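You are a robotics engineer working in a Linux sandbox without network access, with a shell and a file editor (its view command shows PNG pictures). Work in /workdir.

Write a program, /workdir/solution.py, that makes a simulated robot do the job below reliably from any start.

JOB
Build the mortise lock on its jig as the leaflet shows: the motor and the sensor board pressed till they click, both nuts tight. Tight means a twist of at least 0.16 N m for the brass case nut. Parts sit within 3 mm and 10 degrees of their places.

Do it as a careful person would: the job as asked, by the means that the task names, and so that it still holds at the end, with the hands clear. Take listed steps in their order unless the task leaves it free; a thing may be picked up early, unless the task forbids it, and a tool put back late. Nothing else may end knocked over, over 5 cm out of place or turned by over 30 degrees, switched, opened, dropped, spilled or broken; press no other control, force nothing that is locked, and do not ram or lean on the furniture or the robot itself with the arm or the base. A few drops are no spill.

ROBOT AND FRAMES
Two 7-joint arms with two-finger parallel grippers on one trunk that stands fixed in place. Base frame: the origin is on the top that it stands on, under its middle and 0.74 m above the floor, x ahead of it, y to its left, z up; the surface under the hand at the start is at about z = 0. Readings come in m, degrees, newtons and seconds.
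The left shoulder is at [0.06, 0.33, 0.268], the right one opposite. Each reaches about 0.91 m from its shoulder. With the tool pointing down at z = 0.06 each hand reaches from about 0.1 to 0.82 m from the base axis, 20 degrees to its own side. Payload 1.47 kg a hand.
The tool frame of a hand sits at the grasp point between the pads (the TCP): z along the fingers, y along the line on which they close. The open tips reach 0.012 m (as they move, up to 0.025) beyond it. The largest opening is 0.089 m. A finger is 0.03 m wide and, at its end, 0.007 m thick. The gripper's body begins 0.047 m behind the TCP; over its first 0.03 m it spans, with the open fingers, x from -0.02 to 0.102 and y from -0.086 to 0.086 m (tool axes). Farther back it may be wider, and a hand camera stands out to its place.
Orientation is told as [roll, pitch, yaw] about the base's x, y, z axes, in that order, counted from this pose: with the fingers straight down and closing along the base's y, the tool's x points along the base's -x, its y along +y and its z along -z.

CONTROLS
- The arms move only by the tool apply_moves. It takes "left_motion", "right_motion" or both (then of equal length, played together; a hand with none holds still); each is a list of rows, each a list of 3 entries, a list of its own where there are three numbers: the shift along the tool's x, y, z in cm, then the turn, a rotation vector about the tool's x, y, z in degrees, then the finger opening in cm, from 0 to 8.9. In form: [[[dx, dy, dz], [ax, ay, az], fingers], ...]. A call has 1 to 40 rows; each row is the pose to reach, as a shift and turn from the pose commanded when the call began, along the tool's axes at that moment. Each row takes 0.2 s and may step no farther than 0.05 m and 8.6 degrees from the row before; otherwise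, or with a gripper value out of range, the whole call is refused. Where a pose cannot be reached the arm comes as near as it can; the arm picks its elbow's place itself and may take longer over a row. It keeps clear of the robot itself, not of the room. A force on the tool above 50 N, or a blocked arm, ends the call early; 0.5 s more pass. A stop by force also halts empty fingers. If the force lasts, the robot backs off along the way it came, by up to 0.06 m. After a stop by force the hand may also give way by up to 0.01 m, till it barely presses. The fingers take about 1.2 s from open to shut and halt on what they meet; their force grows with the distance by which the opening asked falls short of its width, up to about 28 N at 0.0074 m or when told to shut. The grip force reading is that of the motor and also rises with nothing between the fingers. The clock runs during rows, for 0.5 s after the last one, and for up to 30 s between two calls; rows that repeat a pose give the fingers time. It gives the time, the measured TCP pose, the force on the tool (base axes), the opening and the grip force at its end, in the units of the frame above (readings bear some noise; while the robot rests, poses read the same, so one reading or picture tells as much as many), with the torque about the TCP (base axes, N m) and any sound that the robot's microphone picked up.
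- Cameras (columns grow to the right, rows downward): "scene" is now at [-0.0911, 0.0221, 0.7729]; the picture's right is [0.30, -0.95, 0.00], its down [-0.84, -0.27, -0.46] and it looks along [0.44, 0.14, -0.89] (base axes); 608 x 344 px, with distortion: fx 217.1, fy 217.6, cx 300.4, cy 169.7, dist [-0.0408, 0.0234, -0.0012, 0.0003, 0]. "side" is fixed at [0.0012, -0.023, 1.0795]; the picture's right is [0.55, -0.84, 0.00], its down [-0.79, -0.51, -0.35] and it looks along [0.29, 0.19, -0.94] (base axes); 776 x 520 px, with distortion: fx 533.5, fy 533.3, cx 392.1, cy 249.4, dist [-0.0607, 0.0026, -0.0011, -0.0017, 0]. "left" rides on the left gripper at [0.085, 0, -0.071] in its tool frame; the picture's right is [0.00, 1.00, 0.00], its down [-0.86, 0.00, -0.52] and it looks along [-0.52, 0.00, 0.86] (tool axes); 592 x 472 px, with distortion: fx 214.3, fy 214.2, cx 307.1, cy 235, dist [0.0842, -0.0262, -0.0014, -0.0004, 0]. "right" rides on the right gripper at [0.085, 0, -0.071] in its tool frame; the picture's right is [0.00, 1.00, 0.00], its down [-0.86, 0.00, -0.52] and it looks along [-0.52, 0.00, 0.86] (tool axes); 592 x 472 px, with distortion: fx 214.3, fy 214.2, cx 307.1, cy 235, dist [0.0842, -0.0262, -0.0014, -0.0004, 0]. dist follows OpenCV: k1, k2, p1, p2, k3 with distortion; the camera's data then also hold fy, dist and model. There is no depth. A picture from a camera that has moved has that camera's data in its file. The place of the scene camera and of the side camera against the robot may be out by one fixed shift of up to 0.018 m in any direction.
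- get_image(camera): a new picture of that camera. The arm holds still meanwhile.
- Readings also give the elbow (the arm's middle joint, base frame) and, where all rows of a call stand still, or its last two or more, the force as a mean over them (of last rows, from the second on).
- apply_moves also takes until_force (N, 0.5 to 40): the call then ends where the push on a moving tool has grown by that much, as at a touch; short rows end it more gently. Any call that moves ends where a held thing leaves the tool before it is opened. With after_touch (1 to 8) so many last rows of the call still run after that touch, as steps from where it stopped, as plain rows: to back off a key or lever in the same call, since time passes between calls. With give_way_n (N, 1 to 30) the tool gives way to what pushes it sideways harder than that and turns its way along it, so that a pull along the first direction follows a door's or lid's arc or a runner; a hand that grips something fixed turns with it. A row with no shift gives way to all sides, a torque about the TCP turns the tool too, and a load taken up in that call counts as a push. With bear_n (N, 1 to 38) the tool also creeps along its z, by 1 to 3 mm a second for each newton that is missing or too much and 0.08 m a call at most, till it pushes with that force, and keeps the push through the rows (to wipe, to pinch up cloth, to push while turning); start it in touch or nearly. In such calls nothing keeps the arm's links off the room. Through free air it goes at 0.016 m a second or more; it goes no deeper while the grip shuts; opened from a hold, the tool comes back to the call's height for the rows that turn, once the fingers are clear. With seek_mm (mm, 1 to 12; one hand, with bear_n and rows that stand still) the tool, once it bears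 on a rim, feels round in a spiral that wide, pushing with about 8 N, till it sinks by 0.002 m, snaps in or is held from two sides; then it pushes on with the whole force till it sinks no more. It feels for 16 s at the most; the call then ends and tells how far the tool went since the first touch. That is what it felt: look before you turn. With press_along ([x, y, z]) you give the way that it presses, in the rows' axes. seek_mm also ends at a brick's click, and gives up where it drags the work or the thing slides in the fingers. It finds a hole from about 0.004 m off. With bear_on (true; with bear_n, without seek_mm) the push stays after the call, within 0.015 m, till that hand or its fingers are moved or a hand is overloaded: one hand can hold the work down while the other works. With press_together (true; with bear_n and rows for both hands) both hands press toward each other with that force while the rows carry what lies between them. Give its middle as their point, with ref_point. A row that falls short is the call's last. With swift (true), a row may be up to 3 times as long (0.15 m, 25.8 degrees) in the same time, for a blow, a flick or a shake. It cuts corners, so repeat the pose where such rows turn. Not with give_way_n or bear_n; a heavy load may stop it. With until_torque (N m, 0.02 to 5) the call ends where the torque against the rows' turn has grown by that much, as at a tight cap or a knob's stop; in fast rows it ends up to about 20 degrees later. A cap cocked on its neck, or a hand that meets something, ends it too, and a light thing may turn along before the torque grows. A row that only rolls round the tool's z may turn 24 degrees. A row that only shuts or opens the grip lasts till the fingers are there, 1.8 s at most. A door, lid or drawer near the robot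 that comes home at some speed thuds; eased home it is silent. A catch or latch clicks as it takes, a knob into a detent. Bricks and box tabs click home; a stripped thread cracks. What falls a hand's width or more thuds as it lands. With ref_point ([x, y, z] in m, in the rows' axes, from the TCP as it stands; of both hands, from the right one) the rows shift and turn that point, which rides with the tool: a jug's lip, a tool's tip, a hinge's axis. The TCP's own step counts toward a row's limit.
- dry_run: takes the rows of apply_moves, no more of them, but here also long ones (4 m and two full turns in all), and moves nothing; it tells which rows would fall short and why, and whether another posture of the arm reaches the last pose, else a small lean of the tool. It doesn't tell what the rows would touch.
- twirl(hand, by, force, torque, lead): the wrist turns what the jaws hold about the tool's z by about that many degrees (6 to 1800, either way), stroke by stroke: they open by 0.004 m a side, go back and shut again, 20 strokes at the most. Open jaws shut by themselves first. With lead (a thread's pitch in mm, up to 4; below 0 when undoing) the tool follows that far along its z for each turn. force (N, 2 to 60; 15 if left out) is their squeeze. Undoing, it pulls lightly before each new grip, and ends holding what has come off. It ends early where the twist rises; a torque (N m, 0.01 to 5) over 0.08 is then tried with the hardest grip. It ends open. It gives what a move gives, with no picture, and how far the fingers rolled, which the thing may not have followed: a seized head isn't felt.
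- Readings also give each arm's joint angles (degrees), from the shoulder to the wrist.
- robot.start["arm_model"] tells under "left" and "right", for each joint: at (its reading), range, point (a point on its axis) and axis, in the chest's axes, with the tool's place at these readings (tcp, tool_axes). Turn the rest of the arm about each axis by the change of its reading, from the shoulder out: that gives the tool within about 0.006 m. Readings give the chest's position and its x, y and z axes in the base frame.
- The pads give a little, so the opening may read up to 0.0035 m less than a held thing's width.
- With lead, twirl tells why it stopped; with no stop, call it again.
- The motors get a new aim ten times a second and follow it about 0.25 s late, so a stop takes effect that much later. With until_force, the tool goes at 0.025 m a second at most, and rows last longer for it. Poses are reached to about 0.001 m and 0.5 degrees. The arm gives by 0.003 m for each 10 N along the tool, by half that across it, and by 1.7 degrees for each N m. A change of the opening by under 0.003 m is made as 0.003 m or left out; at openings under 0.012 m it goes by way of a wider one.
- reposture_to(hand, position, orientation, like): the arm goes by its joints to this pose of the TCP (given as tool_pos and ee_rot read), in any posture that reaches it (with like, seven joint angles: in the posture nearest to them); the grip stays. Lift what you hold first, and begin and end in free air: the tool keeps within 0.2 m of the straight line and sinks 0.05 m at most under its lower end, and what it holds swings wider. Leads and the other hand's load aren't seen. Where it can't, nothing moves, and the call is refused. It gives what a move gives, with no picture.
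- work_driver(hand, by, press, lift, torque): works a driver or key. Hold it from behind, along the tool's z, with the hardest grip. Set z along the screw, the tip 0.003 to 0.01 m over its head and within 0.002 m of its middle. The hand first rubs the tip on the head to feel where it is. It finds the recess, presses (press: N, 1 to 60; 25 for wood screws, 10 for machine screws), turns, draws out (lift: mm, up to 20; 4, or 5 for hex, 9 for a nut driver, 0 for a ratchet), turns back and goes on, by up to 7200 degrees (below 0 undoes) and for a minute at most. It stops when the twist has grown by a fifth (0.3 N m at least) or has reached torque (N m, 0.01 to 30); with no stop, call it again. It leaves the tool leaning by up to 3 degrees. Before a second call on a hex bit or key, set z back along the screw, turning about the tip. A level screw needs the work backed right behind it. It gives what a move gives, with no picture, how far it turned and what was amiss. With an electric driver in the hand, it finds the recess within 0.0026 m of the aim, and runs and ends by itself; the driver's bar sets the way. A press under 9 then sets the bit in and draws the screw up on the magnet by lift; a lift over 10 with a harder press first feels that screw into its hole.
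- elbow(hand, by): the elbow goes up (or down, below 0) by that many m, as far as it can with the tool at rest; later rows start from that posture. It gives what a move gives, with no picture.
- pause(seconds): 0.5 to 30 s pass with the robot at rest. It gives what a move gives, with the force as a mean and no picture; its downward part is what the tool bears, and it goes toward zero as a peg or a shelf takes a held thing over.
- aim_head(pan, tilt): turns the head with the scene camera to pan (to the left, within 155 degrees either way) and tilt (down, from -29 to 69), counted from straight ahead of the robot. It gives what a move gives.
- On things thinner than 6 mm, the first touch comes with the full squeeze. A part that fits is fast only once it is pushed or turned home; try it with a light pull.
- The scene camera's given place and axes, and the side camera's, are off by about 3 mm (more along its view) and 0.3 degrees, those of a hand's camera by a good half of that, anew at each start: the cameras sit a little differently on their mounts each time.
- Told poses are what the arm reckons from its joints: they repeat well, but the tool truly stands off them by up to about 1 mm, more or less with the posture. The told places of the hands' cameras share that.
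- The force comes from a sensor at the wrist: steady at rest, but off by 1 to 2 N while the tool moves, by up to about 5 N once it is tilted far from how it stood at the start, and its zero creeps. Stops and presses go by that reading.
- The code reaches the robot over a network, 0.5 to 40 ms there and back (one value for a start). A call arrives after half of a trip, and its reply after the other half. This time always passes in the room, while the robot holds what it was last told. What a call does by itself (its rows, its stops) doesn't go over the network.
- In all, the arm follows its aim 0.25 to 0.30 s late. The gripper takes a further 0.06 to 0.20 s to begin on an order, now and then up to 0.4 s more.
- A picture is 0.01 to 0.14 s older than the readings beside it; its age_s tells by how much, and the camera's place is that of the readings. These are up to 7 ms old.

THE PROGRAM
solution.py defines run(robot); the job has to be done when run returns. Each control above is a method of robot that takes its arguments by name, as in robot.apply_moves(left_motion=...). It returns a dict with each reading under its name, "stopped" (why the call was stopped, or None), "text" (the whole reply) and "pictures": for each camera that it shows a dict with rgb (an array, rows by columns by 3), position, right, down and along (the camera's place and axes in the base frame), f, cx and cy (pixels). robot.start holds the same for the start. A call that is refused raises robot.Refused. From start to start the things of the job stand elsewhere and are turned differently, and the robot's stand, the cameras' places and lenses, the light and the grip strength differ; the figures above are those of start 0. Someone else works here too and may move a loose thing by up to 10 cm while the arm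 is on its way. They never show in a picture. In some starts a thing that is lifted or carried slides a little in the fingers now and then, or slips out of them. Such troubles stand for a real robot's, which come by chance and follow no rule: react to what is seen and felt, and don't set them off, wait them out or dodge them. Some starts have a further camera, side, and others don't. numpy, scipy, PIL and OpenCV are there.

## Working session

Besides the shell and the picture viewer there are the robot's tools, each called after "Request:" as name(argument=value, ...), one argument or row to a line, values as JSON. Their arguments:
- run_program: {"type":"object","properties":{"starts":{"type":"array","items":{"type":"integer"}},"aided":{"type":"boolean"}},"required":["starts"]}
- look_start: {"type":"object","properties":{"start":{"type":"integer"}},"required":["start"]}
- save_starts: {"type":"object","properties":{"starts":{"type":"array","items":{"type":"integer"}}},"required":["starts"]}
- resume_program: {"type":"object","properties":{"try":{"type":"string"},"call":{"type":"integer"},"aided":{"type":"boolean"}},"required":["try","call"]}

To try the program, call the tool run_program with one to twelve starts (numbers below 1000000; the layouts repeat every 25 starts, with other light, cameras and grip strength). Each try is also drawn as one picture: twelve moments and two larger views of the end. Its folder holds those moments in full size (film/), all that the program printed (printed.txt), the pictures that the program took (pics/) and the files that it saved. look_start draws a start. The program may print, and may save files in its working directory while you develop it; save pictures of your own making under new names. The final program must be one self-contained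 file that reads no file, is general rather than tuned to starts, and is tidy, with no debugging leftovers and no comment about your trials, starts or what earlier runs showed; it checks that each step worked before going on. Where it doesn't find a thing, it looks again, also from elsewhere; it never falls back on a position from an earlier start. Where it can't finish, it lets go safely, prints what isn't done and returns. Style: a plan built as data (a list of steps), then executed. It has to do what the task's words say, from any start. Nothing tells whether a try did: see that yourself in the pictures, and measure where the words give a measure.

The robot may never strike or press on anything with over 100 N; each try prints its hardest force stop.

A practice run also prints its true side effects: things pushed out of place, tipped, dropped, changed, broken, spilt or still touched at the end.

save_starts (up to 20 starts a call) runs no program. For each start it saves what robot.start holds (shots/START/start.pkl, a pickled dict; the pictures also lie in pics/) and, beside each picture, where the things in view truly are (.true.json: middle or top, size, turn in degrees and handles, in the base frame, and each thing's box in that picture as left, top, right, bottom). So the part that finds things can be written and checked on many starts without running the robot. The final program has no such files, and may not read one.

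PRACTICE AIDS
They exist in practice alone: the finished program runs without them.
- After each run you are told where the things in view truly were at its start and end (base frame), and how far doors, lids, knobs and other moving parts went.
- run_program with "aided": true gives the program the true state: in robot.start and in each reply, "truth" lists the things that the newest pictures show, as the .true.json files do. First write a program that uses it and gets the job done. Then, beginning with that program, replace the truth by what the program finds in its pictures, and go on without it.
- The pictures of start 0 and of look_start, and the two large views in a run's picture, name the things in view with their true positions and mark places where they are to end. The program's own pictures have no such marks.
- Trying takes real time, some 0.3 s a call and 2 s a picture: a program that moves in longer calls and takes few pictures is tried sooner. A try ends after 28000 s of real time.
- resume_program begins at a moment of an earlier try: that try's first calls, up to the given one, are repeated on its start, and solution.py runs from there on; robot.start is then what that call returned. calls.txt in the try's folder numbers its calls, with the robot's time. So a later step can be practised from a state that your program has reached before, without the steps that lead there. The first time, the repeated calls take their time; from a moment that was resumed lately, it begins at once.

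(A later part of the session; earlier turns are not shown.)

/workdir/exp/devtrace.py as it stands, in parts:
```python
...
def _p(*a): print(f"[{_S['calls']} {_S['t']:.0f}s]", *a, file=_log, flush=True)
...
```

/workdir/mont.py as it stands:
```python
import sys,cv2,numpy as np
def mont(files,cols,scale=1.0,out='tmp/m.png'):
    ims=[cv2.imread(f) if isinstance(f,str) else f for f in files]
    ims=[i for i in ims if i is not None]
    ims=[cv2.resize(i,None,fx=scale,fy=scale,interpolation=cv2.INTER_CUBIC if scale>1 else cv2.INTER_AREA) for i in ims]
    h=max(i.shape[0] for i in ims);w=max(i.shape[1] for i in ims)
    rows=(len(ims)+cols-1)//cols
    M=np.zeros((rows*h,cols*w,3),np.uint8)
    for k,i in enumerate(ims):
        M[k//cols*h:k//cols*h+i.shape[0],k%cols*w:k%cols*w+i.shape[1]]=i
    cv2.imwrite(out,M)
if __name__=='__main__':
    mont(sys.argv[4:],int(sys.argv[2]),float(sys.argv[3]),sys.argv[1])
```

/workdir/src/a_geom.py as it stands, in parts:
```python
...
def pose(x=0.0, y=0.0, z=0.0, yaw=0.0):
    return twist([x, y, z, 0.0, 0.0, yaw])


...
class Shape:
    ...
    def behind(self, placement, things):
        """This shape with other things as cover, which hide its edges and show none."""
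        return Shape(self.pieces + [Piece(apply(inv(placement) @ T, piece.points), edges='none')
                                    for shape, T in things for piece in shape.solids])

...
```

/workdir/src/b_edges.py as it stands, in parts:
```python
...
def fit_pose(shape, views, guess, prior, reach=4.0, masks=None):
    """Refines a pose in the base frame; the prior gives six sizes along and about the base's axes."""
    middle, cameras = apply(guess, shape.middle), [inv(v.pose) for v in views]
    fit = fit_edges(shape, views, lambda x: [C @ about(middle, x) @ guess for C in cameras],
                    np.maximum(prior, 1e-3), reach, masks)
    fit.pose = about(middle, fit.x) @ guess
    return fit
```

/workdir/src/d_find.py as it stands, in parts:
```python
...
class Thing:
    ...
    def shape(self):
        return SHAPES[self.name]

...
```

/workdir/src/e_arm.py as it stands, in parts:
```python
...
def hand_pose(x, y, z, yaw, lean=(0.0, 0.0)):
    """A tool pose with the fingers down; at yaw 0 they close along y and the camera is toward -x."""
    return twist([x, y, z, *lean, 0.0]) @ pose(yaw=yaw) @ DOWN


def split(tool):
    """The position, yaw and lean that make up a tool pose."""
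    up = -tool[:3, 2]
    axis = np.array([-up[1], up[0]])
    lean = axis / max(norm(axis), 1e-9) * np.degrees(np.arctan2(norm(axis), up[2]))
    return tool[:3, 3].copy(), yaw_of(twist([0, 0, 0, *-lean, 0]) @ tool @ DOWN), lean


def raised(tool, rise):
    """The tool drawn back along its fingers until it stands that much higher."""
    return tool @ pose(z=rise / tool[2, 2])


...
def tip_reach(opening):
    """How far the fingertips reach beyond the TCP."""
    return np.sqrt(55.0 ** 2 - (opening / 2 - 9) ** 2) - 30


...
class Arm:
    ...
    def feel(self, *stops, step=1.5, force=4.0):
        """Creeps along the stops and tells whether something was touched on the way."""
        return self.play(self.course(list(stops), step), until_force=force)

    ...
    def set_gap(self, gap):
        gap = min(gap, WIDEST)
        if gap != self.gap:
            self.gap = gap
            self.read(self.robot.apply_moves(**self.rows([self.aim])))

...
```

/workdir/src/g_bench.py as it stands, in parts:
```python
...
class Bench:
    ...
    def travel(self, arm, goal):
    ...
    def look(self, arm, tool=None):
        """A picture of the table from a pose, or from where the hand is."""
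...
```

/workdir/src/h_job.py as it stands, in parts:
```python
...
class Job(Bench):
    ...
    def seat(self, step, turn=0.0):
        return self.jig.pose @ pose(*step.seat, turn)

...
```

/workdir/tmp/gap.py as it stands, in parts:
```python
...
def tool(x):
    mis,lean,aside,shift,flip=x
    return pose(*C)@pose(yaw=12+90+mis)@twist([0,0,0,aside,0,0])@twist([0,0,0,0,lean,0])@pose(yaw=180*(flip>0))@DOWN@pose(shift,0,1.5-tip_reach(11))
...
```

```bash
cd /workdir && cat runs/050_start70/probe.txt | awk '{printf "%s%s%s | ", $1,$2,$3; if (NR%6==0) print ""}'
```

```text
(1222.5,16,0.239) | (1223.6,26,0.24) | (1224.6,40,0.241) | (1225.7,43,0.241) | (1226.8,28,0.24) | (1227.8,17,0.239) | 
(1228.8,29,0.24) | (1229.9,42,0.241) | (1231.0,40,0.241) | (1232.0,22,0.239) | (1233.0,18,0.239) | (1234.1,36,0.241) | 
(1235.2,43,0.241) | (1236.2,30,0.24) | (1237.2,18,0.239) | (1238.3,27,0.24) | (1239.3,40,0.241) | (1240.4,41,0.241) | 
(1241.5,27,0.24) | (1242.5,18,0.239) | (1243.6,26,0.24) | (1244.6,40,0.241) | (1245.7,43,0.241) | (1246.7,27,0.24) | 
(1247.8,17,0.239) | (1248.8,29,0.24) | (1249.9,41,0.241) | (1250.9,41,0.241) | (1252.0,24,0.239) | (1253.0,17,0.239) | 
(1254.1,28,0.24) | (1255.1,42,0.241) | (1256.2,37,0.241) | (1257.2,21,0.239) | (1258.3,17,0.239) | (1259.3,34,0.24) | 
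(1260.4,42,0.241) | (1261.4,36,0.241) | (1262.5,20,0.239) | (1263.5,19,0.239) | (1268.4,33,0.24) | (1273.2,29,0.24) | 
(1278.1,34,0.24) | (1282.9,29,0.24) | (1287.8,32,0.24) | (1292.6,29,0.24) | (1297.5,27,0.24) | (1302.3,37,0.241) | 
(1307.2,25,0.24) | (1312.0,35,0.24) | (1316.9,27,0.24) | (1321.7,34,0.24) | (1326.6,25,0.24) | (1331.4,37,0.241) | 
(1336.3,22,0.239) | (1341.1,40,0.241) | (1346.0,19,0.239) | (1350.8,41,0.241) | (1355.7,18,0.239) | (1360.5,43,0.241) | 
(1365.3,17,0.239) | (1370.2,43,0.241) | (1375.1,18,0.239) | (1379.9,43,0.241) | (1384.8,18,0.239) | (1389.6,42,0.241) | 
(1394.5,18,0.239) | (1399.3,42,0.241) | (1404.2,18,0.239) | (1409.0,43,0.241) | 
```

```bash
cd /workdir && for f in $(ls -d runs/0[2-4]*_start*/trace.txt); do l=$(grep -E "(see|check) spring" $f | sed 's/  */ /g' | awk '{k=$3; v=$NF; if (v=="]") v=$(NF-1); gsub(/\]/,"",v); printf "%s:%s ", k, v}'); [ -n "$l" ] && echo "$(echo $f | cut -d/ -f2) $l"; done | cut -c1-150 | tail -70; cat dev.py | head -120
```

```text
020_start3 see:0. see:0. check:30. 
021_start1 see:0. see:0. check:30. 
021_start3 see:0. see:0. see:8. see:3. check:9. 
022_start1 see:0. check:10. 
022_start3 see:0. see:0. check:0. 
022_start5 see:0. see:2. check:0. 
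023_start0 see:0. check:0. 
023_start2 see:0. check:0. 
023_start4 see:0. check:30. 
023_start6 see:0. see:11. see:30. check:10. 
023_start7 see:0. see:2. check:8. 
023_start8 see:0. see:60. see:60. check:47. 
025_start1 see:0. check:30. 
025_start10 see:63. 
025_start11 see:0. check:30. 
025_start25 see:0. check:30. 
025_start27 see:0. check:25. 
025_start30 see:0. see:2. check:18. 
028_start1 see:0. check:7. 
028_start10 see:0. check:12. 
028_start29 see:0. check:0. 
028_start31 see:0. see:138. check:172. 
028_start32 see:0. 
028_start33 see:0. check:6. 
029_start29 see:0. check:14. 
029_start3 see:0. see:0. check:0. 
029_start32 see:0. see:30. check:43. 
029_start5 see:0. see:2. check:0. 
029_start9 see:138. see:113. see:113. check:90. 
031_start32 see:149. see:150. see:150. see:150. see:150. see:150. see:150. see:150. see:150. see:150. 
032_start32 see:149. see:180. see:120. see:118. check:120. 
033_start34 see:156. see:150. check:133. 
033_start50 see:0. check:7. 
033_start52 see:0. check:0. 
033_start55 see:0. see:2. check:19. 
033_start58 see:0. check:0. 
033_start61 see:0. check:8. 
034_start51 see:0. check:9. 
034_start53 see:0. see:0. check:17. 
034_start54 see:0. check:0. 
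034_start56 see:0. check:6. 
034_start57 see:0. see:30. check:0. 
034_start60 see:0. see:20. see:3. check:0. 
041_start18 see:0. see:0. check:0. 
041_start20 see:0. see:2. see:0. see:0. see:0. see:0. see:0. check:30. 
041_start22 see:0. check:28. 
047_start41 see:0. see:0. check:0. 
047_start45 see:0. see:25. check:45. 
047_start46 see:0. check:90. 
047_start47 see:0. check:6. 
047_start70 see:0. see:30. see:30. check:18. 
import glob,pickle
for f in sorted(glob.glob('/workdir/src/*.py')): exec(compile(open(f).read(),f,'exec'))
from mont import mont
JIG=SHAPES['jig']
TR=[]
def trace(*a): TR.append(a)
np.set_printoptions(precision=2,suppress=True,linewidth=200)
def draw(view,shape,T,scale=3,pad=25,sites=True,roi=None,size=None):
    C=inv(view.pose)@T
    s=Sites(view,shape,C,2.0,spacing=3.0)
    uv=view.project(apply(C,shape.points))
    x0,y0=np.maximum(uv.min(0)-pad,0).astype(int);x1,y1=np.minimum(uv.max(0)+pad,[view.width,view.height]).astype(int)
    if roi: x0,y0,x1,y1=roi
    if size: scale=size/max(x1-x0,y1-y0,1)
    if x1-x0<2 or y1-y0<2: return np.zeros((10,10,3),np.uint8)
    im=cv2.resize(view.rgb[y0:y1,x0:x1,::-1].astype(np.uint8),None,fx=scale,fy=scale,interpolation=cv2.INTER_CUBIC)
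    if sites:
        for p in s.uv:
            q=(p-[x0,y0]+0.5)*scale-0.5
            cv2.circle(im,(int(q[0]*16),int(q[1]*16)),16,(255,0,255),-1,cv2.LINE_AA,4)
    return im
def static_mask(rgbs):
    sd=np.std(np.array(rgbs,np.float32),0).mean(2); mean=np.mean(rgbs,(0,3))
    m=(np.max(rgbs,(0,3))<95); m[405:]=1
    m=cv2.dilate(cv2.morphologyEx(m.astype(np.uint8),cv2.MORPH_CLOSE,np.ones((25,25))),np.ones((9,9)))
    return (1-m).astype(np.uint8)
def model_fit(build,params,views,T0,poseprior,fixed=(),sig=1.5,iters=(5,3,2,2,2),perview=(0.15,0.05),verbose=True):
    """joint fit of model parameters, object pose and small per-view corrections"""
    names=[k for k in params if k not in fixed];P=dict(params);T=T0.copy();nv=len(views);D=np.zeros((nv,6));Tt=np.zeros(6)
    for width in iters:
        shape=Shape(build(P));n=len(names)+6+6*nv
        dV=[(np.concatenate([p.points for p in build({**P,k:P[k]+0.02})])-shape.points) for k in names]
        Js=[];S=[]
        for vi,v in enumerate(views):
            C=twist(D[vi])@inv(v.pose)@T
            s=Sites(v,shape,C,width);S.append(s);J=np.zeros((len(s.t),n))
            for k,dv in enumerate(dV):
                dp=dv[shape.i[s.edge]]*(1-s.t[:,None])+dv[shape.j[s.edge]]*s.t[:,None]
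                if np.any(dp): J[:,k]=((v.project(apply(C,s.points+dp))-s.uv)*s.normal).sum(1)/0.02
            for k,d in enumerate(0.02*np.eye(6)):
                J[:,len(names)+k]=s.shift(C@twist(d))/0.02
                J[:,len(names)+6+6*vi+k]=s.shift(twist(d)@C)/0.02
            Js.append(J)
        J=np.concatenate(Js);off=np.concatenate([s.offset for s in S]);st=np.concatenate([s.strength for s in S]);ln=np.concatenate([s.length for s in S])
        prior=np.r_[[sig]*len(names),np.maximum(poseprior,1e-3),([perview[0]]*3+[perview[1]]*3)*nv]
        cur=np.r_[[P[k]-params[k] for k in names],Tt,D.ravel()];x=np.zeros(n)
        for sigma in np.geomspace(width/2,0.55,8):
            miss=off-(J@x)[:,None];like=st*np.exp(-0.5*(miss/sigma)**2);share=like/(like.sum(1,keepdims=True)+0.25);w=ln/5/sigma**2
            H=(J.T*w*share.sum(1))@J+np.diag(prior**-2.)
            x=x+np.linalg.solve(H,J.T@(w*(share*miss).sum(1))-(x+cur)/prior**2)
        for k,nm in enumerate(names):P[nm]+=x[k]
        T=T@twist(x[len(names):len(names)+6]);Tt+=x[len(names):len(names)+6];D+=x[len(names)+6:].reshape(nv,6)
    sd=np.sqrt(np.diag(np.linalg.inv(H)))
    match=(st*np.exp(-0.5*(miss/0.7)**2)).max(1)@ln/ln.sum()
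    if verbose:
        print('match',round(match,3),'pose',untwist(T))
        print(', '.join(f'{k}={P[k]:.2f}'+(f'(±{sd[i]:.1f})' if sd[i]>0.12 else '') for i,k in enumerate(names)))
    return P,T,D
```

```bash
cd /workdir && grep "check spring" runs/047_start4[57]/trace.txt runs/047_start70/trace.txt | cut -c1-70; cat > solution.py <<'EOF'
import time
def tilt(r):
    s = [t for t in r.get('truth') or [] if 'spring' in t['name']]
    return (s[0]['tilt'], round(1000 * s[0]['centre'][1])) if s else None
def run(robot):
    with open('probe.txt', 'w') as f:
        for k in range(3):
            out = []
            for i in range(24):
                r = robot.get_image(camera='scene')
                out.append(tilt(r))
            print(' '.join('-' if o is None else str(o[0]) for o in out), out[-1], file=f)
            p = robot.pause(seconds=20)
            print(p['t'], tilt(p), file=f)
EOF
```

```text
runs/047_start45/trace.txt:[164 182s] check spring m 0.74 [-1.18  0.06
runs/047_start47/trace.txt:[127 159s] check spring m 0.68 [-1.58 -0.15
runs/047_start70/trace.txt:[203 252s] check spring m 0.74 [ 0.04  0.9 
```

Request:
resume_program(
  try="047_start70",
  call=203,
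  aided=true,
)

```text
start 70: the program ran to its end; ended at 316 s after 75 calls; force stops 0; side effects: none; picture: runs/051_start70/film.png
truly, at the start (base frame, m): brass latch bolt middle [0.381, 0.253, 0.009], turned 92.0 degrees; red bolt spring middle [0.151, 0.424, 0.006], turned 68.0 degrees; bronze follower middle [0.128, 0.051, 0.01], turned -57.0 degrees; steel dead bolt middle [0.148, 0.228, 0.009], turned -164.0 degrees; brass tumbler plate middle [0.326, 0.394, 0.018], turned -73.0 degrees; blue tumbler plate middle [0.311, 0.443, 0.018], turned -73.0 degrees; copper tumbler plate middle [0.296, 0.493, 0.018], turned -73.0 degrees; large white gear middle [0.345, 0.147, 0.008], turned -152.0 degrees; small black gear middle [0.126, -0.134, 0.008], turned 112.0 degrees; yellow spacer sleeve middle [0.401, 0.53, 0.01], turned -18.0 degrees; yellow spacer sleeve middle [0.442, 0.702, 0.01], turned -75.0 degrees; mortise case cover middle [0.394, -0.188, 0.014], turned 119.0 degrees; square handle bar middle [0.277, 0.617, 0.04], turned -73.0 degrees; brass case nut middle [0.207, -0.084, 0.009], turned -160.0 degrees; brass case nut middle [0.268, -0.032, 0.009], turned 61.0 degrees; worm drive motor middle [0.116, 0.126, 0.008], turned -110.0 degrees
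truly, at the end (base frame, m): brass latch bolt middle [0.381, 0.253, 0.009], turned 92.0 degrees; red bolt spring middle [0.226, 0.239, 0.021], turned -90.0 degrees; bronze follower middle [0.128, 0.051, 0.01], turned -57.0 degrees; steel dead bolt middle [0.148, 0.228, 0.009], turned -164.0 degrees; brass tumbler plate middle [0.326, 0.394, 0.018], turned -73.0 degrees; blue tumbler plate middle [0.311, 0.443, 0.018], turned -73.0 degrees; copper tumbler plate middle [0.296, 0.493, 0.018], turned -73.0 degrees; large white gear middle [0.345, 0.147, 0.008], turned -152.0 degrees; small black gear middle [0.126, -0.134, 0.008], turned 112.0 degrees; yellow spacer sleeve middle [0.401, 0.53, 0.01], turned -18.0 degrees; yellow spacer sleeve middle [0.442, 0.702, 0.01], turned -75.0 degrees; mortise case cover middle [0.394, -0.188, 0.014], turned 119.0 degrees; square handle bar middle [0.277, 0.617, 0.04], turned -73.0 degrees; brass case nut middle [0.207, -0.084, 0.009], turned -160.0 degrees; brass case nut middle [0.268, -0.032, 0.009], turned 61.0 degrees; worm drive motor middle [0.116, 0.126, 0.008], turned -110.0 degrees
```

```bash
cd /workdir && cat runs/051_start70/probe.txt
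```

```text
24 33 43 42 38 26 17 17 21 28 34 43 42 39 31 22 17 19 24 35 41 43 40 34 (34, 240)
273.4 (31, 240)
25 17 17 20 27 34 42 42 39 31 22 17 18 23 32 38 43 41 36 24 16 18 21 29 (29, 240)
294.6 (35, 241)
38 43 40 34 24 17 18 21 33 41 43 40 32 20 17 20 27 36 43 42 37 26 17 17 (17, 239)
315.9 (18, 239)
```

```bash
cd /workdir; grep "check spring" runs/03[34]_start*/trace.txt runs/047*/trace.txt| sed 's/  */ /g' | cut -c6-150; cat > solution.py <<'EOF'
def tilt(r):
    s = [t for t in r.get('truth') or [] if 'spring' in t['name']]
    return (s[0]['tilt'], round(1000 * s[0]['centre'][1])) if s else None
def run(robot):
    robot.pause(seconds=20)
    out = [tilt(robot.get_image(camera='scene')) for i in range(14)]
    with open('probe.txt', 'w') as f:
        print(' '.join('-' if o is None else '%d/%d' % o for o in out), file=f)
EOF
```

```text
033_start34/trace.txt:[203 325s] check spring m 0.79 [ 1.18 -1.11 -0.69 -1.41 -1.03 0.52] err [ -1.23 0.07 -1.19 -179.34 133. ]
033_start50/trace.txt:[127 145s] check spring m 0.76 [ 1.19 -0.02 0.26 0.53 0.35 -0.03] err [ 0.27 -0.05 -0.24 -0.25 7. ]
033_start52/trace.txt:[127 146s] check spring m 0.68 [ 0.17 0.66 0.81 -1.72 -0.06 -0.76] err [ -0.18 -0.81 0.31 -179.94 0. ]
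033_start55/trace.txt:[152 176s] check spring m 0.79 [-1.52 0.02 -0.21 0.62 0.12 -0.02] err [ 0.11 0.58 -0.71 0.35 19. ]
033_start58/trace.txt:[128 144s] check spring m 0.70 [-0.17 -0.34 0.45 0.09 0.39 0.72] err [ -0.99 1.29 -0.05 -179.14 0. ]
033_start61/trace.txt:[127 147s] check spring m 0.75 [-1.48 0.12 0.54 -0.17 0.35 -0.14] err [ 0.06 -0.64 0.04 179.52 8. ]
034_start51/trace.txt:[128 145s] check spring m 0.70 [-1.43 -0.55 0.69 0.1 0.55 0.37] err [ -0.57 0.44 0.19 -179.65 9. ]
034_start53/trace.txt:[152 173s] check spring m 0.73 [ 1.42 -0.78 -0.81 0.75 -0.33 0.56] err [ -1.33 0.05 -1.31 -179.34 17. ]
034_start54/trace.txt:[128 145s] check spring m 0.79 [-0.67 0.51 0.61 -0.46 0.3 0.1 ] err [ -0.3 0.77 0.11 -179.93 0. ]
034_start56/trace.txt:[128 146s] check spring m 0.85 [ 1.21 0.42 0.11 0.4 0.2 -0.24] err [ 0.61 -1.61 -0.39 -0.59 6. ]
034_start57/trace.txt:[166 188s] check spring m 0.85 [-1.1 -0.47 0.73 -0.57 0.33 -0.06] err [ 0.29 -0.33 0.23 -0.02 0. ]
034_start60/trace.txt:[222 252s] check spring m 0.69 [-0.07 0.11 -0.12 0.3 0.02 0.68] err [ -0.56 -0.26 -0.62 -179.35 0. ]
047_start41/trace.txt:[159 179s] check spring m 0.79 [ 0.55 0.96 0.58 -0.21 0.32 -0.79] err [ -0.34 -0.32 0.08 -179.84 0. ]
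047_start45/trace.txt:[164 182s] check spring m 0.74 [-1.18 0.06 -0.68 0.27 -0.35 -0.09] err [ -0.37 0.37 -1.18 179.89 45. ]
047_start46/trace.txt:[128 164s] check spring m 0.81 [-0.99 0.36 -0.38 0.02 -0.24 0.04] err [ 0.02 -0.43 -0.88 0.1 90. ]
047_start47/trace.txt:[127 159s] check spring m 0.68 [-1.58 -0.15 0.24 0.47 0.37 -0.17] err [ -0.53 -0.08 -0.26 179.93 6. ]
047_start70/trace.txt:[203 252s] check spring m 0.74 [ 0.04 0.9 -0.08 -0.18 -0.15 -0.38] err [-0.08 0.58 -0.58 -0.12 18. ]
```

Request:
resume_program(
  try="047_start47",
  call=127,
  aided=true,
)

```text
start 47: the program ran to its end; ended at 180 s after 15 calls; force stops 0; side effects: none; picture: runs/052_start47/film.png
truly, at the start (base frame, m): brass latch bolt middle [0.259, 0.34, 0.009], turned 166.0 degrees; red bolt spring middle [0.348, 0.456, 0.006], turned 97.0 degrees; bronze follower middle [0.196, 0.18, 0.01], turned -128.0 degrees; steel dead bolt middle [0.205, 0.492, 0.009], turned -25.0 degrees; brass tumbler plate middle [0.428, 0.339, 0.018], turned -92.0 degrees; blue tumbler plate middle [0.43, 0.391, 0.018], turned -92.0 degrees; copper tumbler plate middle [0.432, 0.443, 0.018], turned -92.0 degrees; large white gear middle [0.169, 0.098, 0.008], turned 66.0 degrees; small black gear middle [0.19, -0.039, 0.008], turned -22.0 degrees; yellow spacer sleeve middle [0.183, 0.329, 0.01], turned 152.0 degrees; yellow spacer sleeve middle [0.25, 0.408, 0.01], turned -87.0 degrees; mortise case cover middle [0.438, -0.177, 0.014], turned -180.0 degrees; square handle bar middle [0.454, 0.566, 0.04], turned -92.0 degrees; brass case nut middle [0.425, 0.132, 0.009], turned -100.0 degrees; brass case nut middle [0.376, -0.074, 0.009], turned 164.0 degrees; worm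 drive motor middle [0.076, -0.14, 0.008], turned -115.0 degrees
truly, at the end (base frame, m): brass latch bolt middle [0.259, 0.34, 0.009], turned 166.0 degrees; red bolt spring middle [0.276, 0.241, 0.021], turned 90.0 degrees; bronze follower middle [0.196, 0.18, 0.01], turned -128.0 degrees; steel dead bolt middle [0.205, 0.492, 0.009], turned -25.0 degrees; brass tumbler plate middle [0.428, 0.339, 0.018], turned -92.0 degrees; blue tumbler plate middle [0.43, 0.391, 0.018], turned -92.0 degrees; copper tumbler plate middle [0.432, 0.443, 0.018], turned -92.0 degrees; large white gear middle [0.169, 0.098, 0.008], turned 66.0 degrees; small black gear middle [0.19, -0.039, 0.008], turned -22.0 degrees; yellow spacer sleeve middle [0.183, 0.329, 0.01], turned 152.0 degrees; yellow spacer sleeve middle [0.25, 0.408, 0.01], turned -87.0 degrees; mortise case cover middle [0.438, -0.177, 0.014], turned -180.0 degrees; square handle bar middle [0.454, 0.566, 0.04], turned -92.0 degrees; brass case nut middle [0.425, 0.132, 0.009], turned -100.0 degrees; brass case nut middle [0.376, -0.074, 0.009], turned 164.0 degrees; worm drive motor middle [0.076, -0.14, 0.008], turned -115.0 degrees
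```

Request:
resume_program(
  try="047_start45",
  call=164,
  aided=true,
)

```text
start 45: the program ran to its end; ended at 203 s after 15 calls; force stops 0; side effects: none; picture: runs/053_start45/film.png
truly, at the start (base frame, m): brass latch bolt middle [0.381, 0.252, 0.009], turned 92.0 degrees; red bolt spring middle [0.151, 0.424, 0.006], turned 68.0 degrees; bronze follower middle [0.129, 0.051, 0.01], turned -57.0 degrees; steel dead bolt middle [0.148, 0.228, 0.009], turned -164.0 degrees; brass tumbler plate middle [0.326, 0.393, 0.018], turned -73.0 degrees; blue tumbler plate middle [0.311, 0.443, 0.018], turned -73.0 degrees; copper tumbler plate middle [0.296, 0.493, 0.018], turned -73.0 degrees; large white gear middle [0.345, 0.147, 0.008], turned -152.0 degrees; small black gear middle [0.126, -0.134, 0.008], turned 112.0 degrees; yellow spacer sleeve middle [0.401, 0.53, 0.01], turned -18.0 degrees; yellow spacer sleeve middle [0.443, 0.702, 0.01], turned -75.0 degrees; mortise case cover middle [0.394, -0.188, 0.014], turned 119.0 degrees; square handle bar middle [0.277, 0.617, 0.04], turned -73.0 degrees; brass case nut middle [0.207, -0.084, 0.009], turned -160.0 degrees; brass case nut middle [0.268, -0.032, 0.009], turned 61.0 degrees; worm drive motor middle [0.116, 0.126, 0.008], turned -110.0 degrees
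truly, at the end (base frame, m): brass latch bolt middle [0.381, 0.252, 0.009], turned 92.0 degrees; red bolt spring middle [0.227, 0.241, 0.021], turned 90.0 degrees; bronze follower middle [0.129, 0.051, 0.01], turned -57.0 degrees; steel dead bolt middle [0.148, 0.228, 0.009], turned -164.0 degrees; brass tumbler plate middle [0.326, 0.393, 0.018], turned -73.0 degrees; blue tumbler plate middle [0.311, 0.443, 0.018], turned -73.0 degrees; copper tumbler plate middle [0.296, 0.493, 0.018], turned -73.0 degrees; large white gear middle [0.345, 0.147, 0.008], turned -152.0 degrees; small black gear middle [0.126, -0.134, 0.008], turned 112.0 degrees; yellow spacer sleeve middle [0.401, 0.53, 0.01], turned -18.0 degrees; yellow spacer sleeve middle [0.443, 0.702, 0.01], turned -75.0 degrees; mortise case cover middle [0.394, -0.188, 0.014], turned 119.0 degrees; square handle bar middle [0.277, 0.617, 0.04], turned -73.0 degrees; brass case nut middle [0.207, -0.084, 0.009], turned -160.0 degrees; brass case nut middle [0.268, -0.032, 0.009], turned 61.0 degrees; worm drive motor middle [0.116, 0.126, 0.008], turned -110.0 degrees
```

```bash
cd /workdir && tail runs/05[2-3]_start4*/probe.txt
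```

```text
==> runs/052_start47/probe.txt <==
6/241 6/241 6/241 6/241 6/241 6/241 6/241 6/241 6/241 6/241 6/241 6/241 6/241 6/241

==> runs/053_start45/probe.txt <==
45/241 45/241 45/241 45/241 45/241 45/241 45/241 45/241 45/241 45/241 45/241 45/241 45/241 45/241
```

```bash
cd /workdir && cat build.py && ls tmp/*.py | tail -40 && sed -n 1,150p src/b_edges.py
```

```text
import sys,glob,re
src=''.join(open(f).read() for f in sorted(glob.glob('/workdir/src/*.py')))
if sys.argv[1]=='final':
    src=re.sub(r'^ *trace\(.*\)\n','',src,flags=re.M)
else:
    kw=dict(a.split('=') for a in sys.argv[2:])
    src+=f"\nRESUME={kw.get('resume')!r}\nSTOP={kw.get('stop',99)}\nHOOK={kw.get('hook')!r}\n"+open('/workdir/exp/devtrace.py').read()
compile(src,'solution.py','exec');open('/workdir/solution.py','w').write(src);print(len(src.splitlines()),'lines')
tmp/e.py
tmp/e1.py
tmp/e2.py
tmp/e3.py
tmp/e4.py
tmp/final_036.py
tmp/gap.py
tmp/gap2.py
tmp/gap3.py
tmp/gap4.py
tmp/hook22.py
tmp/hv.py
tmp/lint.py
tmp/m1.py
tmp/m2.py
tmp/mc.py
tmp/multi.py
tmp/ped.py
tmp/rk.py
tmp/scan.py
tmp/show2.py
tmp/show4.py
tmp/show5.py
tmp/sl2.py
tmp/slides.py
tmp/sub.py
tmp/t1.py
tmp/t2.py
tmp/tray.py
tmp/v1.py
tmp/v3.py
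tmp/v4.py
tmp/v5.py
tmp/val1.py
tmp/val2.py
tmp/val3.py
tmp/val4.py
tmp/val5.py
tmp/val6.py
tmp/zreg.py


# ---------------------------------------------------------------- pictures and edge fitting

class View:
    """A picture with its lens, the camera's pose and a mask of the pixels worth using."""

    def __init__(self, picture):
        self.rgb = np.asarray(picture['rgb'])[:, :, :3].astype(np.float32)
        self.height, self.width = self.rgb.shape[:2]
        self.focal = np.array([picture['f'], picture.get('fy', picture['f'])], float)
        self.centre = np.array([picture['cx'], picture['cy']], float)
        self.dist = np.array(picture.get('dist', np.zeros(5)), float)
        u, _, vt = np.linalg.svd(np.array([picture[k] for k in ('right', 'down', 'along')], float).T)
        self.told = np.eye(4)
        self.told[:3, :3] = u @ vt
        self.told[:3, 3] = 1000 * np.asarray(picture['position'], float)
        self.pose = self.told
        self.free = np.ones((self.height, self.width), np.uint8)
        self.colours = {}

    def project(self, points):
        """Pixels of points in the camera's frame; the lens is taken as linear far outside the picture."""
        xy = points[..., :2] / np.maximum(points[..., 2:], 5.0)
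        x, y = xy[..., 0], xy[..., 1]
        k1, k2, p1, p2, k3 = self.dist
        r2 = np.minimum(x * x + y * y, 3.0)
        radial = 1 + r2 * (k1 + r2 * (k2 + r2 * k3))
        a, b = np.clip(x, -2, 2), np.clip(y, -2, 2)
        bent = np.stack([x * radial + 2 * p1 * a * b + p2 * (r2 + 2 * a * a),
                         y * radial + p1 * (r2 + 2 * b * b) + 2 * p2 * a * b], -1)
        return bent * self.focal + self.centre

    def pixels(self, points):
        return self.project(apply(inv(self.pose), points))

    def ground(self):
        """Where each pixel's ray meets the plane of the table."""
        uv = np.mgrid[1.5:self.width:4, 1.5:self.height:4].T
        lens = np.array([[self.focal[0], 0, self.centre[0]], [0, self.focal[1], self.centre[1]], [0, 0, 1]])
        rays = level(cv2.undistortPoints(uv.reshape(-1, 1, 2), lens, self.dist)[:, 0], 1) @ self.pose[:3, :3].T
        points = self.pose[:2, 3] + self.pose[2, 3] * rays[:, :2] / np.maximum(-rays[:, 2:], 1e-3)
        return cv2.resize(points.reshape(uv.shape), (self.width, self.height))

    def look_up(self, image, uv, border=cv2.BORDER_CONSTANT):
        uv = uv.astype(np.float32)
        how = cv2.INTER_NEAREST if image.dtype == np.uint8 else cv2.INTER_LINEAR
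        return cv2.remap(image, uv[..., 0], uv[..., 1], how, borderMode=border)


class Sites:
    """Short stretches of a shape's visible edges, each with the colour steps found across it."""
    STEP = 0.5

    def __init__(self, view, shape, to_camera, reach, free=None, spacing=5.0):
        self.view, self.shape = view, shape
        eye = inv(to_camera)[:3, 3]
        a, b = shape.points[shape.i], shape.points[shape.j]
        front1, front2 = (((eye - a) * n).sum(1) > 0 for n in (shape.n1, shape.n2))
        seen = np.flatnonzero((front1 != front2) | (shape.crease & front1))
        span = norm(view.project(apply(to_camera, a[seen])) - view.project(apply(to_camera, b[seen])), axis=1)
        count = np.clip(np.round(span / spacing), 1, 150).astype(int)
        edge = np.repeat(seen, count)
        share = np.repeat(1.0 / count, count)
        t = (np.arange(len(edge)) - np.repeat(np.cumsum(count) - count, count) + 0.5) * share
        run = b[edge] - a[edge]
        points = a[edge] + run * t[:, None]
        uv = view.project(apply(to_camera, points))
        along = view.project(apply(to_camera, points + run * share[:, None] / 2)) - uv
        length = 2 * norm(along, axis=1)
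        normal = np.c_[along[:, 1], -along[:, 0]] * 2 / np.maximum(length, 1e-6)[:, None]
        inward = view.project(apply(to_camera, points + 0.05 * (shape.inside[edge] - points))) - uv
        normal *= np.where((inward * normal).sum(1) > 0, -1, 1)[:, None]
        keep = (length > 0.3) & (length < 4 * spacing) & (apply(to_camera, points)[:, 2] > 20)
        if len(edge):
            across = uv[:, None] + normal[:, None] * np.array([-2.0, 0.0, 2.0])[:, None]
            keep &= view.look_up(view.free if free is None else free, across).all(1)
            keep[keep] = ~shape.hides(eye, points[keep])
        self.edge, self.points = edge[keep], points[keep]
        self.uv, self.normal, self.length = uv[keep], normal[keep], length[keep]
        self.offset = self.strength = np.zeros((0, 3))
        if keep.any():
            self._measure(along[keep], reach)

    def _measure(self, along, reach):
        steps = np.arange(-reach - 1.5, reach + 1.6, self.STEP)
        line = self.uv[:, None] + self.normal[:, None] * steps[:, None]
        profile = np.mean([self.view.look_up(self.view.rgb, line + along[:, None] * k, cv2.BORDER_REPLICATE)
                           for k in (-0.72, -0.24, 0.24, 0.72)], 0)
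        slope = ndimage.gaussian_filter1d(profile, 1.0, axis=1, order=1, mode='nearest') / self.STEP
        size = norm(slope, axis=2)
        left, middle, right = size[:, :-2], size[:, 1:-1], size[:, 2:]
        shade = self.shape.shade[self.edge][:, None]
        peak = (middle > left) & (middle >= right) & (slope[:, 1:-1].sum(2) * shade <= 0)
        offset = steps[1:-1] + self.STEP * 0.5 * (right - left) / np.maximum(2 * middle - left - right, 1e-6)
        height = np.where(peak & (np.abs(offset) <= reach), middle, 0)
        best = np.argsort(-height, axis=1)[:, :3]
        height = np.take_along_axis(height, best, 1)
        self.offset = np.where(height > 0, np.take_along_axis(offset, best, 1), 0)
        faint = np.clip(3 + 0.09 * profile.mean((1, 2)), 5, 12)[:, None]
        self.strength = height ** 2 / (height ** 2 + faint ** 2) * np.sqrt(height / (height[:, :1] + 1e-6))

    def shift(self, to_camera):
        """How far each site moves across its edge when the shape stands at this pose."""
        return ((self.view.project(apply(to_camera, self.points)) - self.uv) * self.normal).sum(1)


@dataclass
class Fit:
    x: np.ndarray = None
    match: float = 0.0          # share of the visible edge length that lies on a colour step
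    length: float = 0.0         # visible edge length, pixels
    pose: np.ndarray = None
    worth: float = 0.0          # the match, weighed by how well the colours agree


def fit_edges(shape, views, to_cameras, prior, reach=4.0, masks=None, start=None):
    """Finds the x, of about the prior's size, for which to_cameras(x) lays the edges onto the pictures."""
    prior = np.asarray(prior, float)
    x = np.zeros(len(prior)) if start is None else np.array(start, float)
    masks = masks or [None] * len(views)
    for width in ([reach] if reach > 3 else []) + [3.0, 2.0]:
        base, at = x.copy(), to_cameras(x)
        sites = [Sites(v, shape, T, width, m) for v, T, m in zip(views, at, masks)]
        length = np.concatenate([s.length for s in sites])
        if length.sum() < 10:
            return Fit(x)
        offset = np.concatenate([s.offset for s in sites])
        strength = np.concatenate([s.strength for s in sites])
        J = np.stack([np.concatenate([s.shift(T) for s, T in zip(sites, to_cameras(x + d))]) / 0.02
                      for d in 0.02 * np.eye(len(x))], 1)
        for sigma in np.geomspace(width / 2, 0.55, 8):
            miss = offset - (J @ (x - base))[:, None]
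            like = strength * np.exp(-0.5 * (miss / sigma) ** 2)
            share = like / (like.sum(1, keepdims=True) + 0.25)
            weight = length / 5.0 / sigma ** 2
            H = (J.T * weight * share.sum(1)) @ J + np.diag(prior ** -2)
            x = x + np.linalg.solve(H, J.T @ (weight * (share * miss).sum(1)) - x / prior ** 2)
    miss = offset - (J @ (x - base))[:, None]
    match = (strength * np.exp(-0.5 * (miss / 0.7) ** 2)).max(1) @ length / length.sum()
    return Fit(x, match, length.sum())


def fit_pose(shape, views, guess, prior, reach=4.0, masks=None):
    """Refines a pose in the base frame; the prior gives six sizes along and about the base's axes."""
    middle, cameras = apply(guess, shape.middle), [inv(v.pose) for v in views]
    fit = fit_edges(shape, views, lambda x: [C @ about(middle, x) @ guess for C in cameras],
                    np.maximum(prior, 1e-3), reach, masks)
    fit.pose = about(middle, fit.x) @ guess
    return fit
```

```bash
cd /workdir && cat exp/devtrace.py | tail -70; cat tmp/hook22.py | head -30; cat tmp/sub.py; sed -n 1,110p src/d_find.py
```

```text
    if kind == 'picture':
        v = a[0]; _S['pics'] += 1; v.index = _S['pics']; _S['last'] = _S.get('last', [])[-2:] + [v]
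        _views.append(dict(index=v.index, side=v.arm.side, tool=v.tool, told=v.told, mount=v.arm.mount, span=v.arm.span, opening=v.arm.opening, held=v.arm.held and v.arm.held.name, hold=v.arm.hold, focal=v.focal, centre=v.centre, dist=v.dist, truth=_S['truth'], step=_S['step']))
        _pickle.dump(_views, open('views.pkl', 'wb'))
    elif kind == 'play':
        arm, n, guard, stopped, miss = a
        if stopped or norm(miss[:3]) > 1.5 or _os.environ.get('ALL') or True: _p('  play', arm.side, n, guard or '', (stopped or '')[:110].replace(": the force on the tool changed by as much as was asked; the commanded pose now lies on the row's line", ' TOUCH')[:90], _h(arm.tool), 'miss', miss[[0, 1, 2, 5]], 'F', arm.force, f'w {arm.opening:.1f}')
    elif kind == 'dry':
        if 'short' in a[1]: _p('  dry', a[1][:200].replace('\n', ' '))
    elif kind == 'candidate': _p('   cand', a[0], np.array(a[1:4]), a[4][[0, 1, 5]])
    elif kind in ('found', 'refound', 'hunted'): _p(kind, a[0].name, a[1].worth and (round(float(a[1].worth), 3), round(float(a[1].match), 2), _u(a[1].pose)))
    elif kind == 'calibrated': _p(kind, a[0].side, a[1].x[6:], round(a[1].match, 2), untwist(a[2]))
    elif kind == 'see':
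        part, views, fit = a
        if fit.pose is None: return _p('see', part.name, 'NOTHING')
        _p('see', part.name, f'm {fit.match:.2f} c {tint(views, part.shape, fit.pose):.2f}', _u(fit.pose), 'd', fit.x, _true(part.name, fit.pose))
        for v in views: _crop(v, part.shape, fit.pose, 'see')
    elif kind == 'held':
        arm, v, fit, start = a
        if start is None: _p('held', f'm {fit.match:.2f} n {fit.length:.0f}', fit.x, _true(arm.held.name, v.tool @ fit.pose)); _crop(v, arm.held.shape, v.tool @ fit.pose, 'held', pad=30)
    elif kind == 'slid': _p('slid?', f'{a[1].match:.2f} -> {a[2].match:.2f} px {a[3]:.1f}', a[2].x)
    elif kind == 'vacant':
        _p('vacant', len(a[1]), f'taken {a[2]:.2f}'); im = a[0].rgb[:, :, ::-1].astype(np.uint8).copy()
        for p in a[1][::5]: cv2.circle(im, (int(p[0]), int(p[1])), 0, (255, 0, 255))
        _S['crops'].append(im[110:372, 170:432])
    elif kind == 'guess': _S.setdefault('guesses', []).append(a)
    elif kind == 'examined':
        part, place, fit = a; g = sorted(_S.pop('guesses', []), key=lambda o: -o[1].worth)
        _p('examined', part.name, place, f'worth {fit.worth:.2f}', *(() if fit.pose is None else (f'm {fit.match:.2f} s {g[0][2]:.2f} c {g[0][3]:.2f} sh {g[0][4]:.2f} su {g[0][5]:.2f}', _u(part.righted(fit.pose)), _true(part.name, part.righted(fit.pose)), 'TRUE', [(1000 * np.array(t['centre']), t['tilt']) for t in _S['truth'] if _NAME.get(t['name']) == part.name], 'next', [round(float(o[1].worth), 2) for o in g if not part.alike(o[1].pose, fit.pose, 4, 15)][:2])))
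        for v in _S['last'][-3:] if fit.pose is not None else (): _crop(v, part.shape, fit.pose, 'hunt', pad=30)
    elif kind == 'laid': _p('laid', f'early {a[1]:.1f}', _u(a[0].held.righted(a[0].tool @ a[0].hold)), 'hand', _h(a[0].tool))
    elif kind == 'jig':
        shape, views, fit = a; _p('jig', f'm {fit.match:.2f}', untwist(fit.pose)); _crop(views[-1], shape, fit.pose, 'jig')
    elif kind == 'way':
        way, here, there = a; _p('way', way.arm.side, f'cost {way.cost:.2f} open {way.opening:.1f}', _h(here), _h(there))
    elif kind == 'gripped': _p('gripped', f'{a[0].opening:.1f} of {a[1]}', a[0].force, a[0].reply[a[0].side + '_grip_force'])
    elif kind == 'lowered': _p('lowered', a[2], a[3] - np.r_[a[1].seat, 0, 0, 0], a[0].force)
    elif kind == 'check':
        step, part, views, fit, u = a; _p('check', part.name, f'm {fit.match:.2f}', u - np.r_[step.seat, 0, 0, 0], _true(part.name, fit.pose))
        for v in views: _crop(v, part.shape, fit.pose, 'check', pad=30)
    elif kind == 'step':
        job, step, attempt = a; _flush(); _S['step'] = step.part; _p('=====', PLAN.index(step), step.part, attempt, f'cpu {_time.process_time():.0f}')
        r = job.robot; job.robot = None
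        for arm in job.arms: arm.robot = None
        state = dict(calls=_S['calls'], pics=_S['pics'], index=PLAN.index(step), job={k: v for k, v in job.__dict__.items() if k not in ('things', 'fixed', 'jig', 'tray', 'fitted', 'arms', 'working', 'part', 'step', 'troubles')}, fixed=[t.__dict__ for t in job.fixed], things=[t.__dict__ for t in job.things], fitted={job.things.index(t): T for t, T in job.fitted.items()}, arms=[{k: v for k, v in arm.__dict__.items() if k != 'held'} for arm in job.arms], held=[arm.held and job.things.index(arm.held) for arm in job.arms], working=job.working and job.arms.index(job.working))
        _pickle.dump(state, open(f"state_{_S['calls']:04d}.pkl", 'wb')); job.robot = r
        for arm in job.arms: arm.robot = r
    else: _p(kind, *[str(x).replace('\n', ' | ') for x in a])
_run = run
if HOOK: exec(open(HOOK).read())
def run(robot):
    robot = _Robot(robot)
    try:
        if RESUME:
            st = _pickle.load(open(RESUME, 'rb')); job = Job(robot); _S['calls'] = st['calls']
            job.__dict__.update({k: v for k, v in st['job'].items() if k != 'robot'})
            job.fixed = [Thing(d['name'], pose=d['pose'], tall=d['tall']) for d in st['fixed']]
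            order = []
            for d in st['things']:
                t = next(t for t in job.things if t.name == d['name'] and t not in order); order.append(t); t.__dict__.update({k: d[k] for k in ('pose', 'foot', 'last')})
            for arm, d in zip(job.arms, st['arms']): arm.__dict__.update({k: v for k, v in d.items() if k != 'robot'})
            job.fitted = {order[i]: T for i, T in st['fitted'].items()}; job.working = None if st['working'] is None else job.arms[st['working']]
            if 'hook' in globals(): hook(job)
            for step in PLAN[st['index']:STOP]: job.build(step)
            job.withdraw()
        else:
            del PLAN[STOP:]; _run(robot)
    except Exception:
        import traceback; _p(traceback.format_exc()); print(traceback.format_exc()[-600:])
    _flush(); import resource; _p('end', f'cpu {_time.process_time():.0f} mem {resource.getrusage(0).ru_maxrss >> 10}')
def hook(job):
    for arm in job.arms:
        arm.read(job.robot.start); arm.aim, arm.gap = arm.tool, WIDEST
    part = job.loose('copper tumbler')
    part.pose, part.last = None, pose(380, 278, 40, -90)
def sub(f,a,b):
    f='/workdir/src/'+[x for x in __import__('os').listdir('/workdir/src') if x.startswith(f+'_')][0] if len(f)==1 else f
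    s=open(f).read();assert s.count(a)==1,(f,a,s.count(a));open(f,'w').write(s.replace(a,b))
def between(f,a,z,b):
    f='/workdir/src/'+[x for x in __import__('os').listdir('/workdir/src') if x.startswith(f+'_')][0] if len(f)==1 else f
    s=open(f).read();assert s.count(a)==1,(f,a,s.count(a));i=s.index(a);j=s.index(z,i+1) if z else len(s);open(f,'w').write(s[:i]+b+s[j:])


# ---------------------------------------------------------------- finding things by colour and outline

# Ranges of log(red / green), log(blue / green) and log brightness, all measured against the mat.
COLOURS = {
    'mat': (-0.2, 0.2, -0.08, 0.08, -1.2, 0.4),
    'black': (0.35, 0.7, 0.1, 0.4, -3.0, -0.65),
    'grey': (0.48, 0.62, 0.24, 0.38, -0.5, 0.4),
    'steel': (0.45, 0.65, 0.15, 0.36, -0.5, 1.2),
    'white': (0.53, 0.66, 0.17, 0.32, 0.42, 1.2),
    'print': (0.45, 1.1, -0.2, 0.36, -1.5, 1.2),
    'brass': (0.6, 0.92, -1.2, -0.1, -0.8, 1.2),
    'yellow': (0.58, 0.82, -1.0, -0.3, -0.3, 1.2),
    'bronze': (0.8, 1.05, -0.35, -0.08, -1.1, 0.3),
    'orange': (0.95, 1.4, -0.65, -0.12, -0.4, 0.8),
    'card': (0.75, 1.25, -0.8, -0.15, -0.8, 0.9),
    'red': (1.15, 2.6, -0.12, 0.25, -0.9, 0.6),
    'blue': (-0.2, 0.25, 0.65, 1.2, -0.8, 0.6),
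    'green': (-1.5, -0.4, -0.55, -0.15, -1.3, 0.1),
}


def colour_image(view, colour):
    """How well each pixel fits a colour, from 0 to 1."""
    if not view.colours:
        rgb = view.rgb + 4
        green = (rgb[..., 0] < 0.74 * rgb[..., 1]) & (rgb[..., 2] < 0.92 * rgb[..., 1]) & (view.free > 0)
        mat = np.median(rgb[green], 0) if green.any() else np.array([65.0, 114.0, 86.0])
        logs = np.log(rgb / mat)
        view.colours['measures'] = np.array([logs[..., 0] - logs[..., 1], logs[..., 2] - logs[..., 1],
                                             np.log((rgb / mat * [0.48, 1, 0.67]).max(2))], np.float16)
    if colour not in view.colours:
        measures, ranges = view.colours['measures'].astype(np.float32), np.reshape(COLOURS[colour], (3, 2))
        miss = sum(((m - np.clip(m, *r)) / soft) ** 2 for m, r, soft in zip(measures, ranges, (0.12, 0.1, 0.25)))
        view.colours[colour] = (255 * np.exp(-miss)).astype(np.uint8)
    return view.colours[colour] / np.float32(255)


def same_hue(view, area):
    """How well each pixel's hue agrees with the commonest one in an area, from 0 to 1."""
    miss = 0.0
    for ratio in view.colours['measures'][:2]:
        ratio = cv2.GaussianBlur(ratio.astype(np.float32), (0, 0), 1)
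        counts, bounds = np.histogram(ratio[area], np.arange(-1.5, 2, 0.005))
        miss += ((ratio - bounds[ndimage.gaussian_filter1d(1.0 * counts, 2).argmax()]) / 0.045) ** 4
    return np.exp(-miss)


def cover_up(view, mask, pieces, placement, grow=0):
    """Clears the pixels of a mask that some pieces cover."""
    for piece in pieces:
        points = apply(inv(view.pose) @ placement, piece.points)
        if (points[:, 2] < 10).any():
            a, b = points[points[:, 2] >= 10, None], points[None, points[:, 2] < 10]
            points = np.r_[a[:, 0], (a + (b - a) * (a[..., 2:] - 10) / (a[..., 2:] - b[..., 2:])).reshape(-1, 3)]
        if len(points):
            outline = cv2.convexHull(np.round(view.project(points)).astype(np.int32))
            cv2.fillConvexPoly(mask, outline, 0)
            if grow:
                cv2.polylines(mask, [outline], True, 0, 2 * grow)


class Chart:
    """What some pictures show on a level plane, cell by cell."""
    CELL = 2.0

    def __init__(self, views, z):
        eyes = np.array([v.pose[:3, 3] for v in views])
        reach = np.maximum(1.5 * eyes[:, 2:], 200)
        self.z, self.corner = z, (eyes[:, :2] - reach).min(0)
        self.size = np.ceil(((eyes[:, :2] + reach).max(0) - self.corner) / self.CELL).astype(int) + 1
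        self.weight, self.sheets, self.layers = np.zeros(self.size, np.float32), [], {}
        for view, eye, r in zip(views, eyes, reach):
            window = tuple(slice(a, b) for a, b in zip(self.cells(eye[:2] - r), self.cells(eye[:2] + r)))
            xy = self.corner + self.CELL * np.moveaxis(np.mgrid[window], 0, -1)
            points = np.dstack([xy, np.full(xy.shape[:2], z)])
            uv = view.pixels(points).astype(np.float32)
            distance = norm(points - eye, axis=2)
            weight = view.look_up(view.free, uv) * ((eye[2] - z) / distance) ** 4 * (250 / distance) ** 2
            self.weight[window] += weight
            self.sheets.append((view, window, uv, weight.astype(np.float32)))

    def cells(self, xy):
        return np.clip(np.round((xy - self.corner) / self.CELL).astype(int), 0, self.size - 1)

    def table(self):
        """The cells within the outline of the mat."""
        mat = ndimage.binary_opening(self.layer('mat', True) > 0.6, iterations=3)
        inside = np.zeros(self.size, np.uint8)
        if mat.any():
            cv2.fillConvexPoly(inside, cv2.convexHull(np.argwhere(mat)[:, ::-1].astype(np.int32)), 1)
        return inside > 0

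    def spots(self):
        """Points all over the mat, each with the radius of bare mat around it."""
        mat = ndimage.binary_closing(self.layer('mat', True) > 0.5, iterations=2)
        radius, table = self.CELL * ndimage.distance_transform_edt(mat)[::10, ::10], self.table[::10, ::10]
        return level(self.corner + 10 * self.CELL * np.argwhere(table), radius[table])

    def taken(self, things):
        """The cells that known things fill."""
        cells = np.zeros(self.size, np.uint8)
        for thing in things:
            for piece in thing.shape.solids:
                points = apply(thing.pose, piece.points)
                if points[:, 2].max() > self.z - 4:
                    outline = np.round((points[:, :2] - self.corner) / self.CELL).astype(np.int32)
                    cv2.fillConvexPoly(cells, cv2.convexHull(outline[:, ::-1].copy()), 1)
```

```bash
cd /workdir && cat > tmp/hook70.py <<'EOF'
def hook(job):
    arm = job.working; step = PLAN[0]; part = next(iter(job.fitted)); seat = job.seat(step)
    def tilt():
        s = [t for t in _S['truth'] if 'spring' in t['name']]
        return s[0]['tilt'] if s else None
    def sample(tag, n=6):
        out = []
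        for i in range(n):
            v = job.look(arm)
            others = [(job.jig.shape, job.jig.pose)]
            f = fit_pose(part.shape.behind(seat, others), [v], seat, [1, 1, 0, 0, 0, 2], 5)
            out.append((tilt(), round(float(f.x[1]), 2), round(float(f.match), 2)))
        _p(tag, out)
    job.robot.pause(seconds=WAIT)
    sample('before')
    top = job.seat(step) @ pose(0, 4, part.shape.high[2] + tip_reach(0))
    top = hand_pose(*top[:3, 3], split(arm.aim)[1])
    for k in range(2):
        job.travel(arm, raised(top, 30))
        arm.set_gap(0)
        arm.feel(raised(top, 8), step=4) or arm.feel(raised(top, -3), force=FORCE)
        _p('touch', arm.tool[2, 3] - top[2, 3], arm.force, tilt())
        job.robot.pause(seconds=0.5); _p('held', tilt())
        arm.go(raised(top, 3), step=0.5); arm.go(raised(top, 30), step=8)
        arm.set_gap(50)
        sample('after')
WAIT, FORCE = 0.5, 2
EOF
python build.py dev stop=1 resume=/workdir/runs/047_start70/state_0203.pkl hook=/workdir/tmp/hook70.py
```

```text
2208 lines
```

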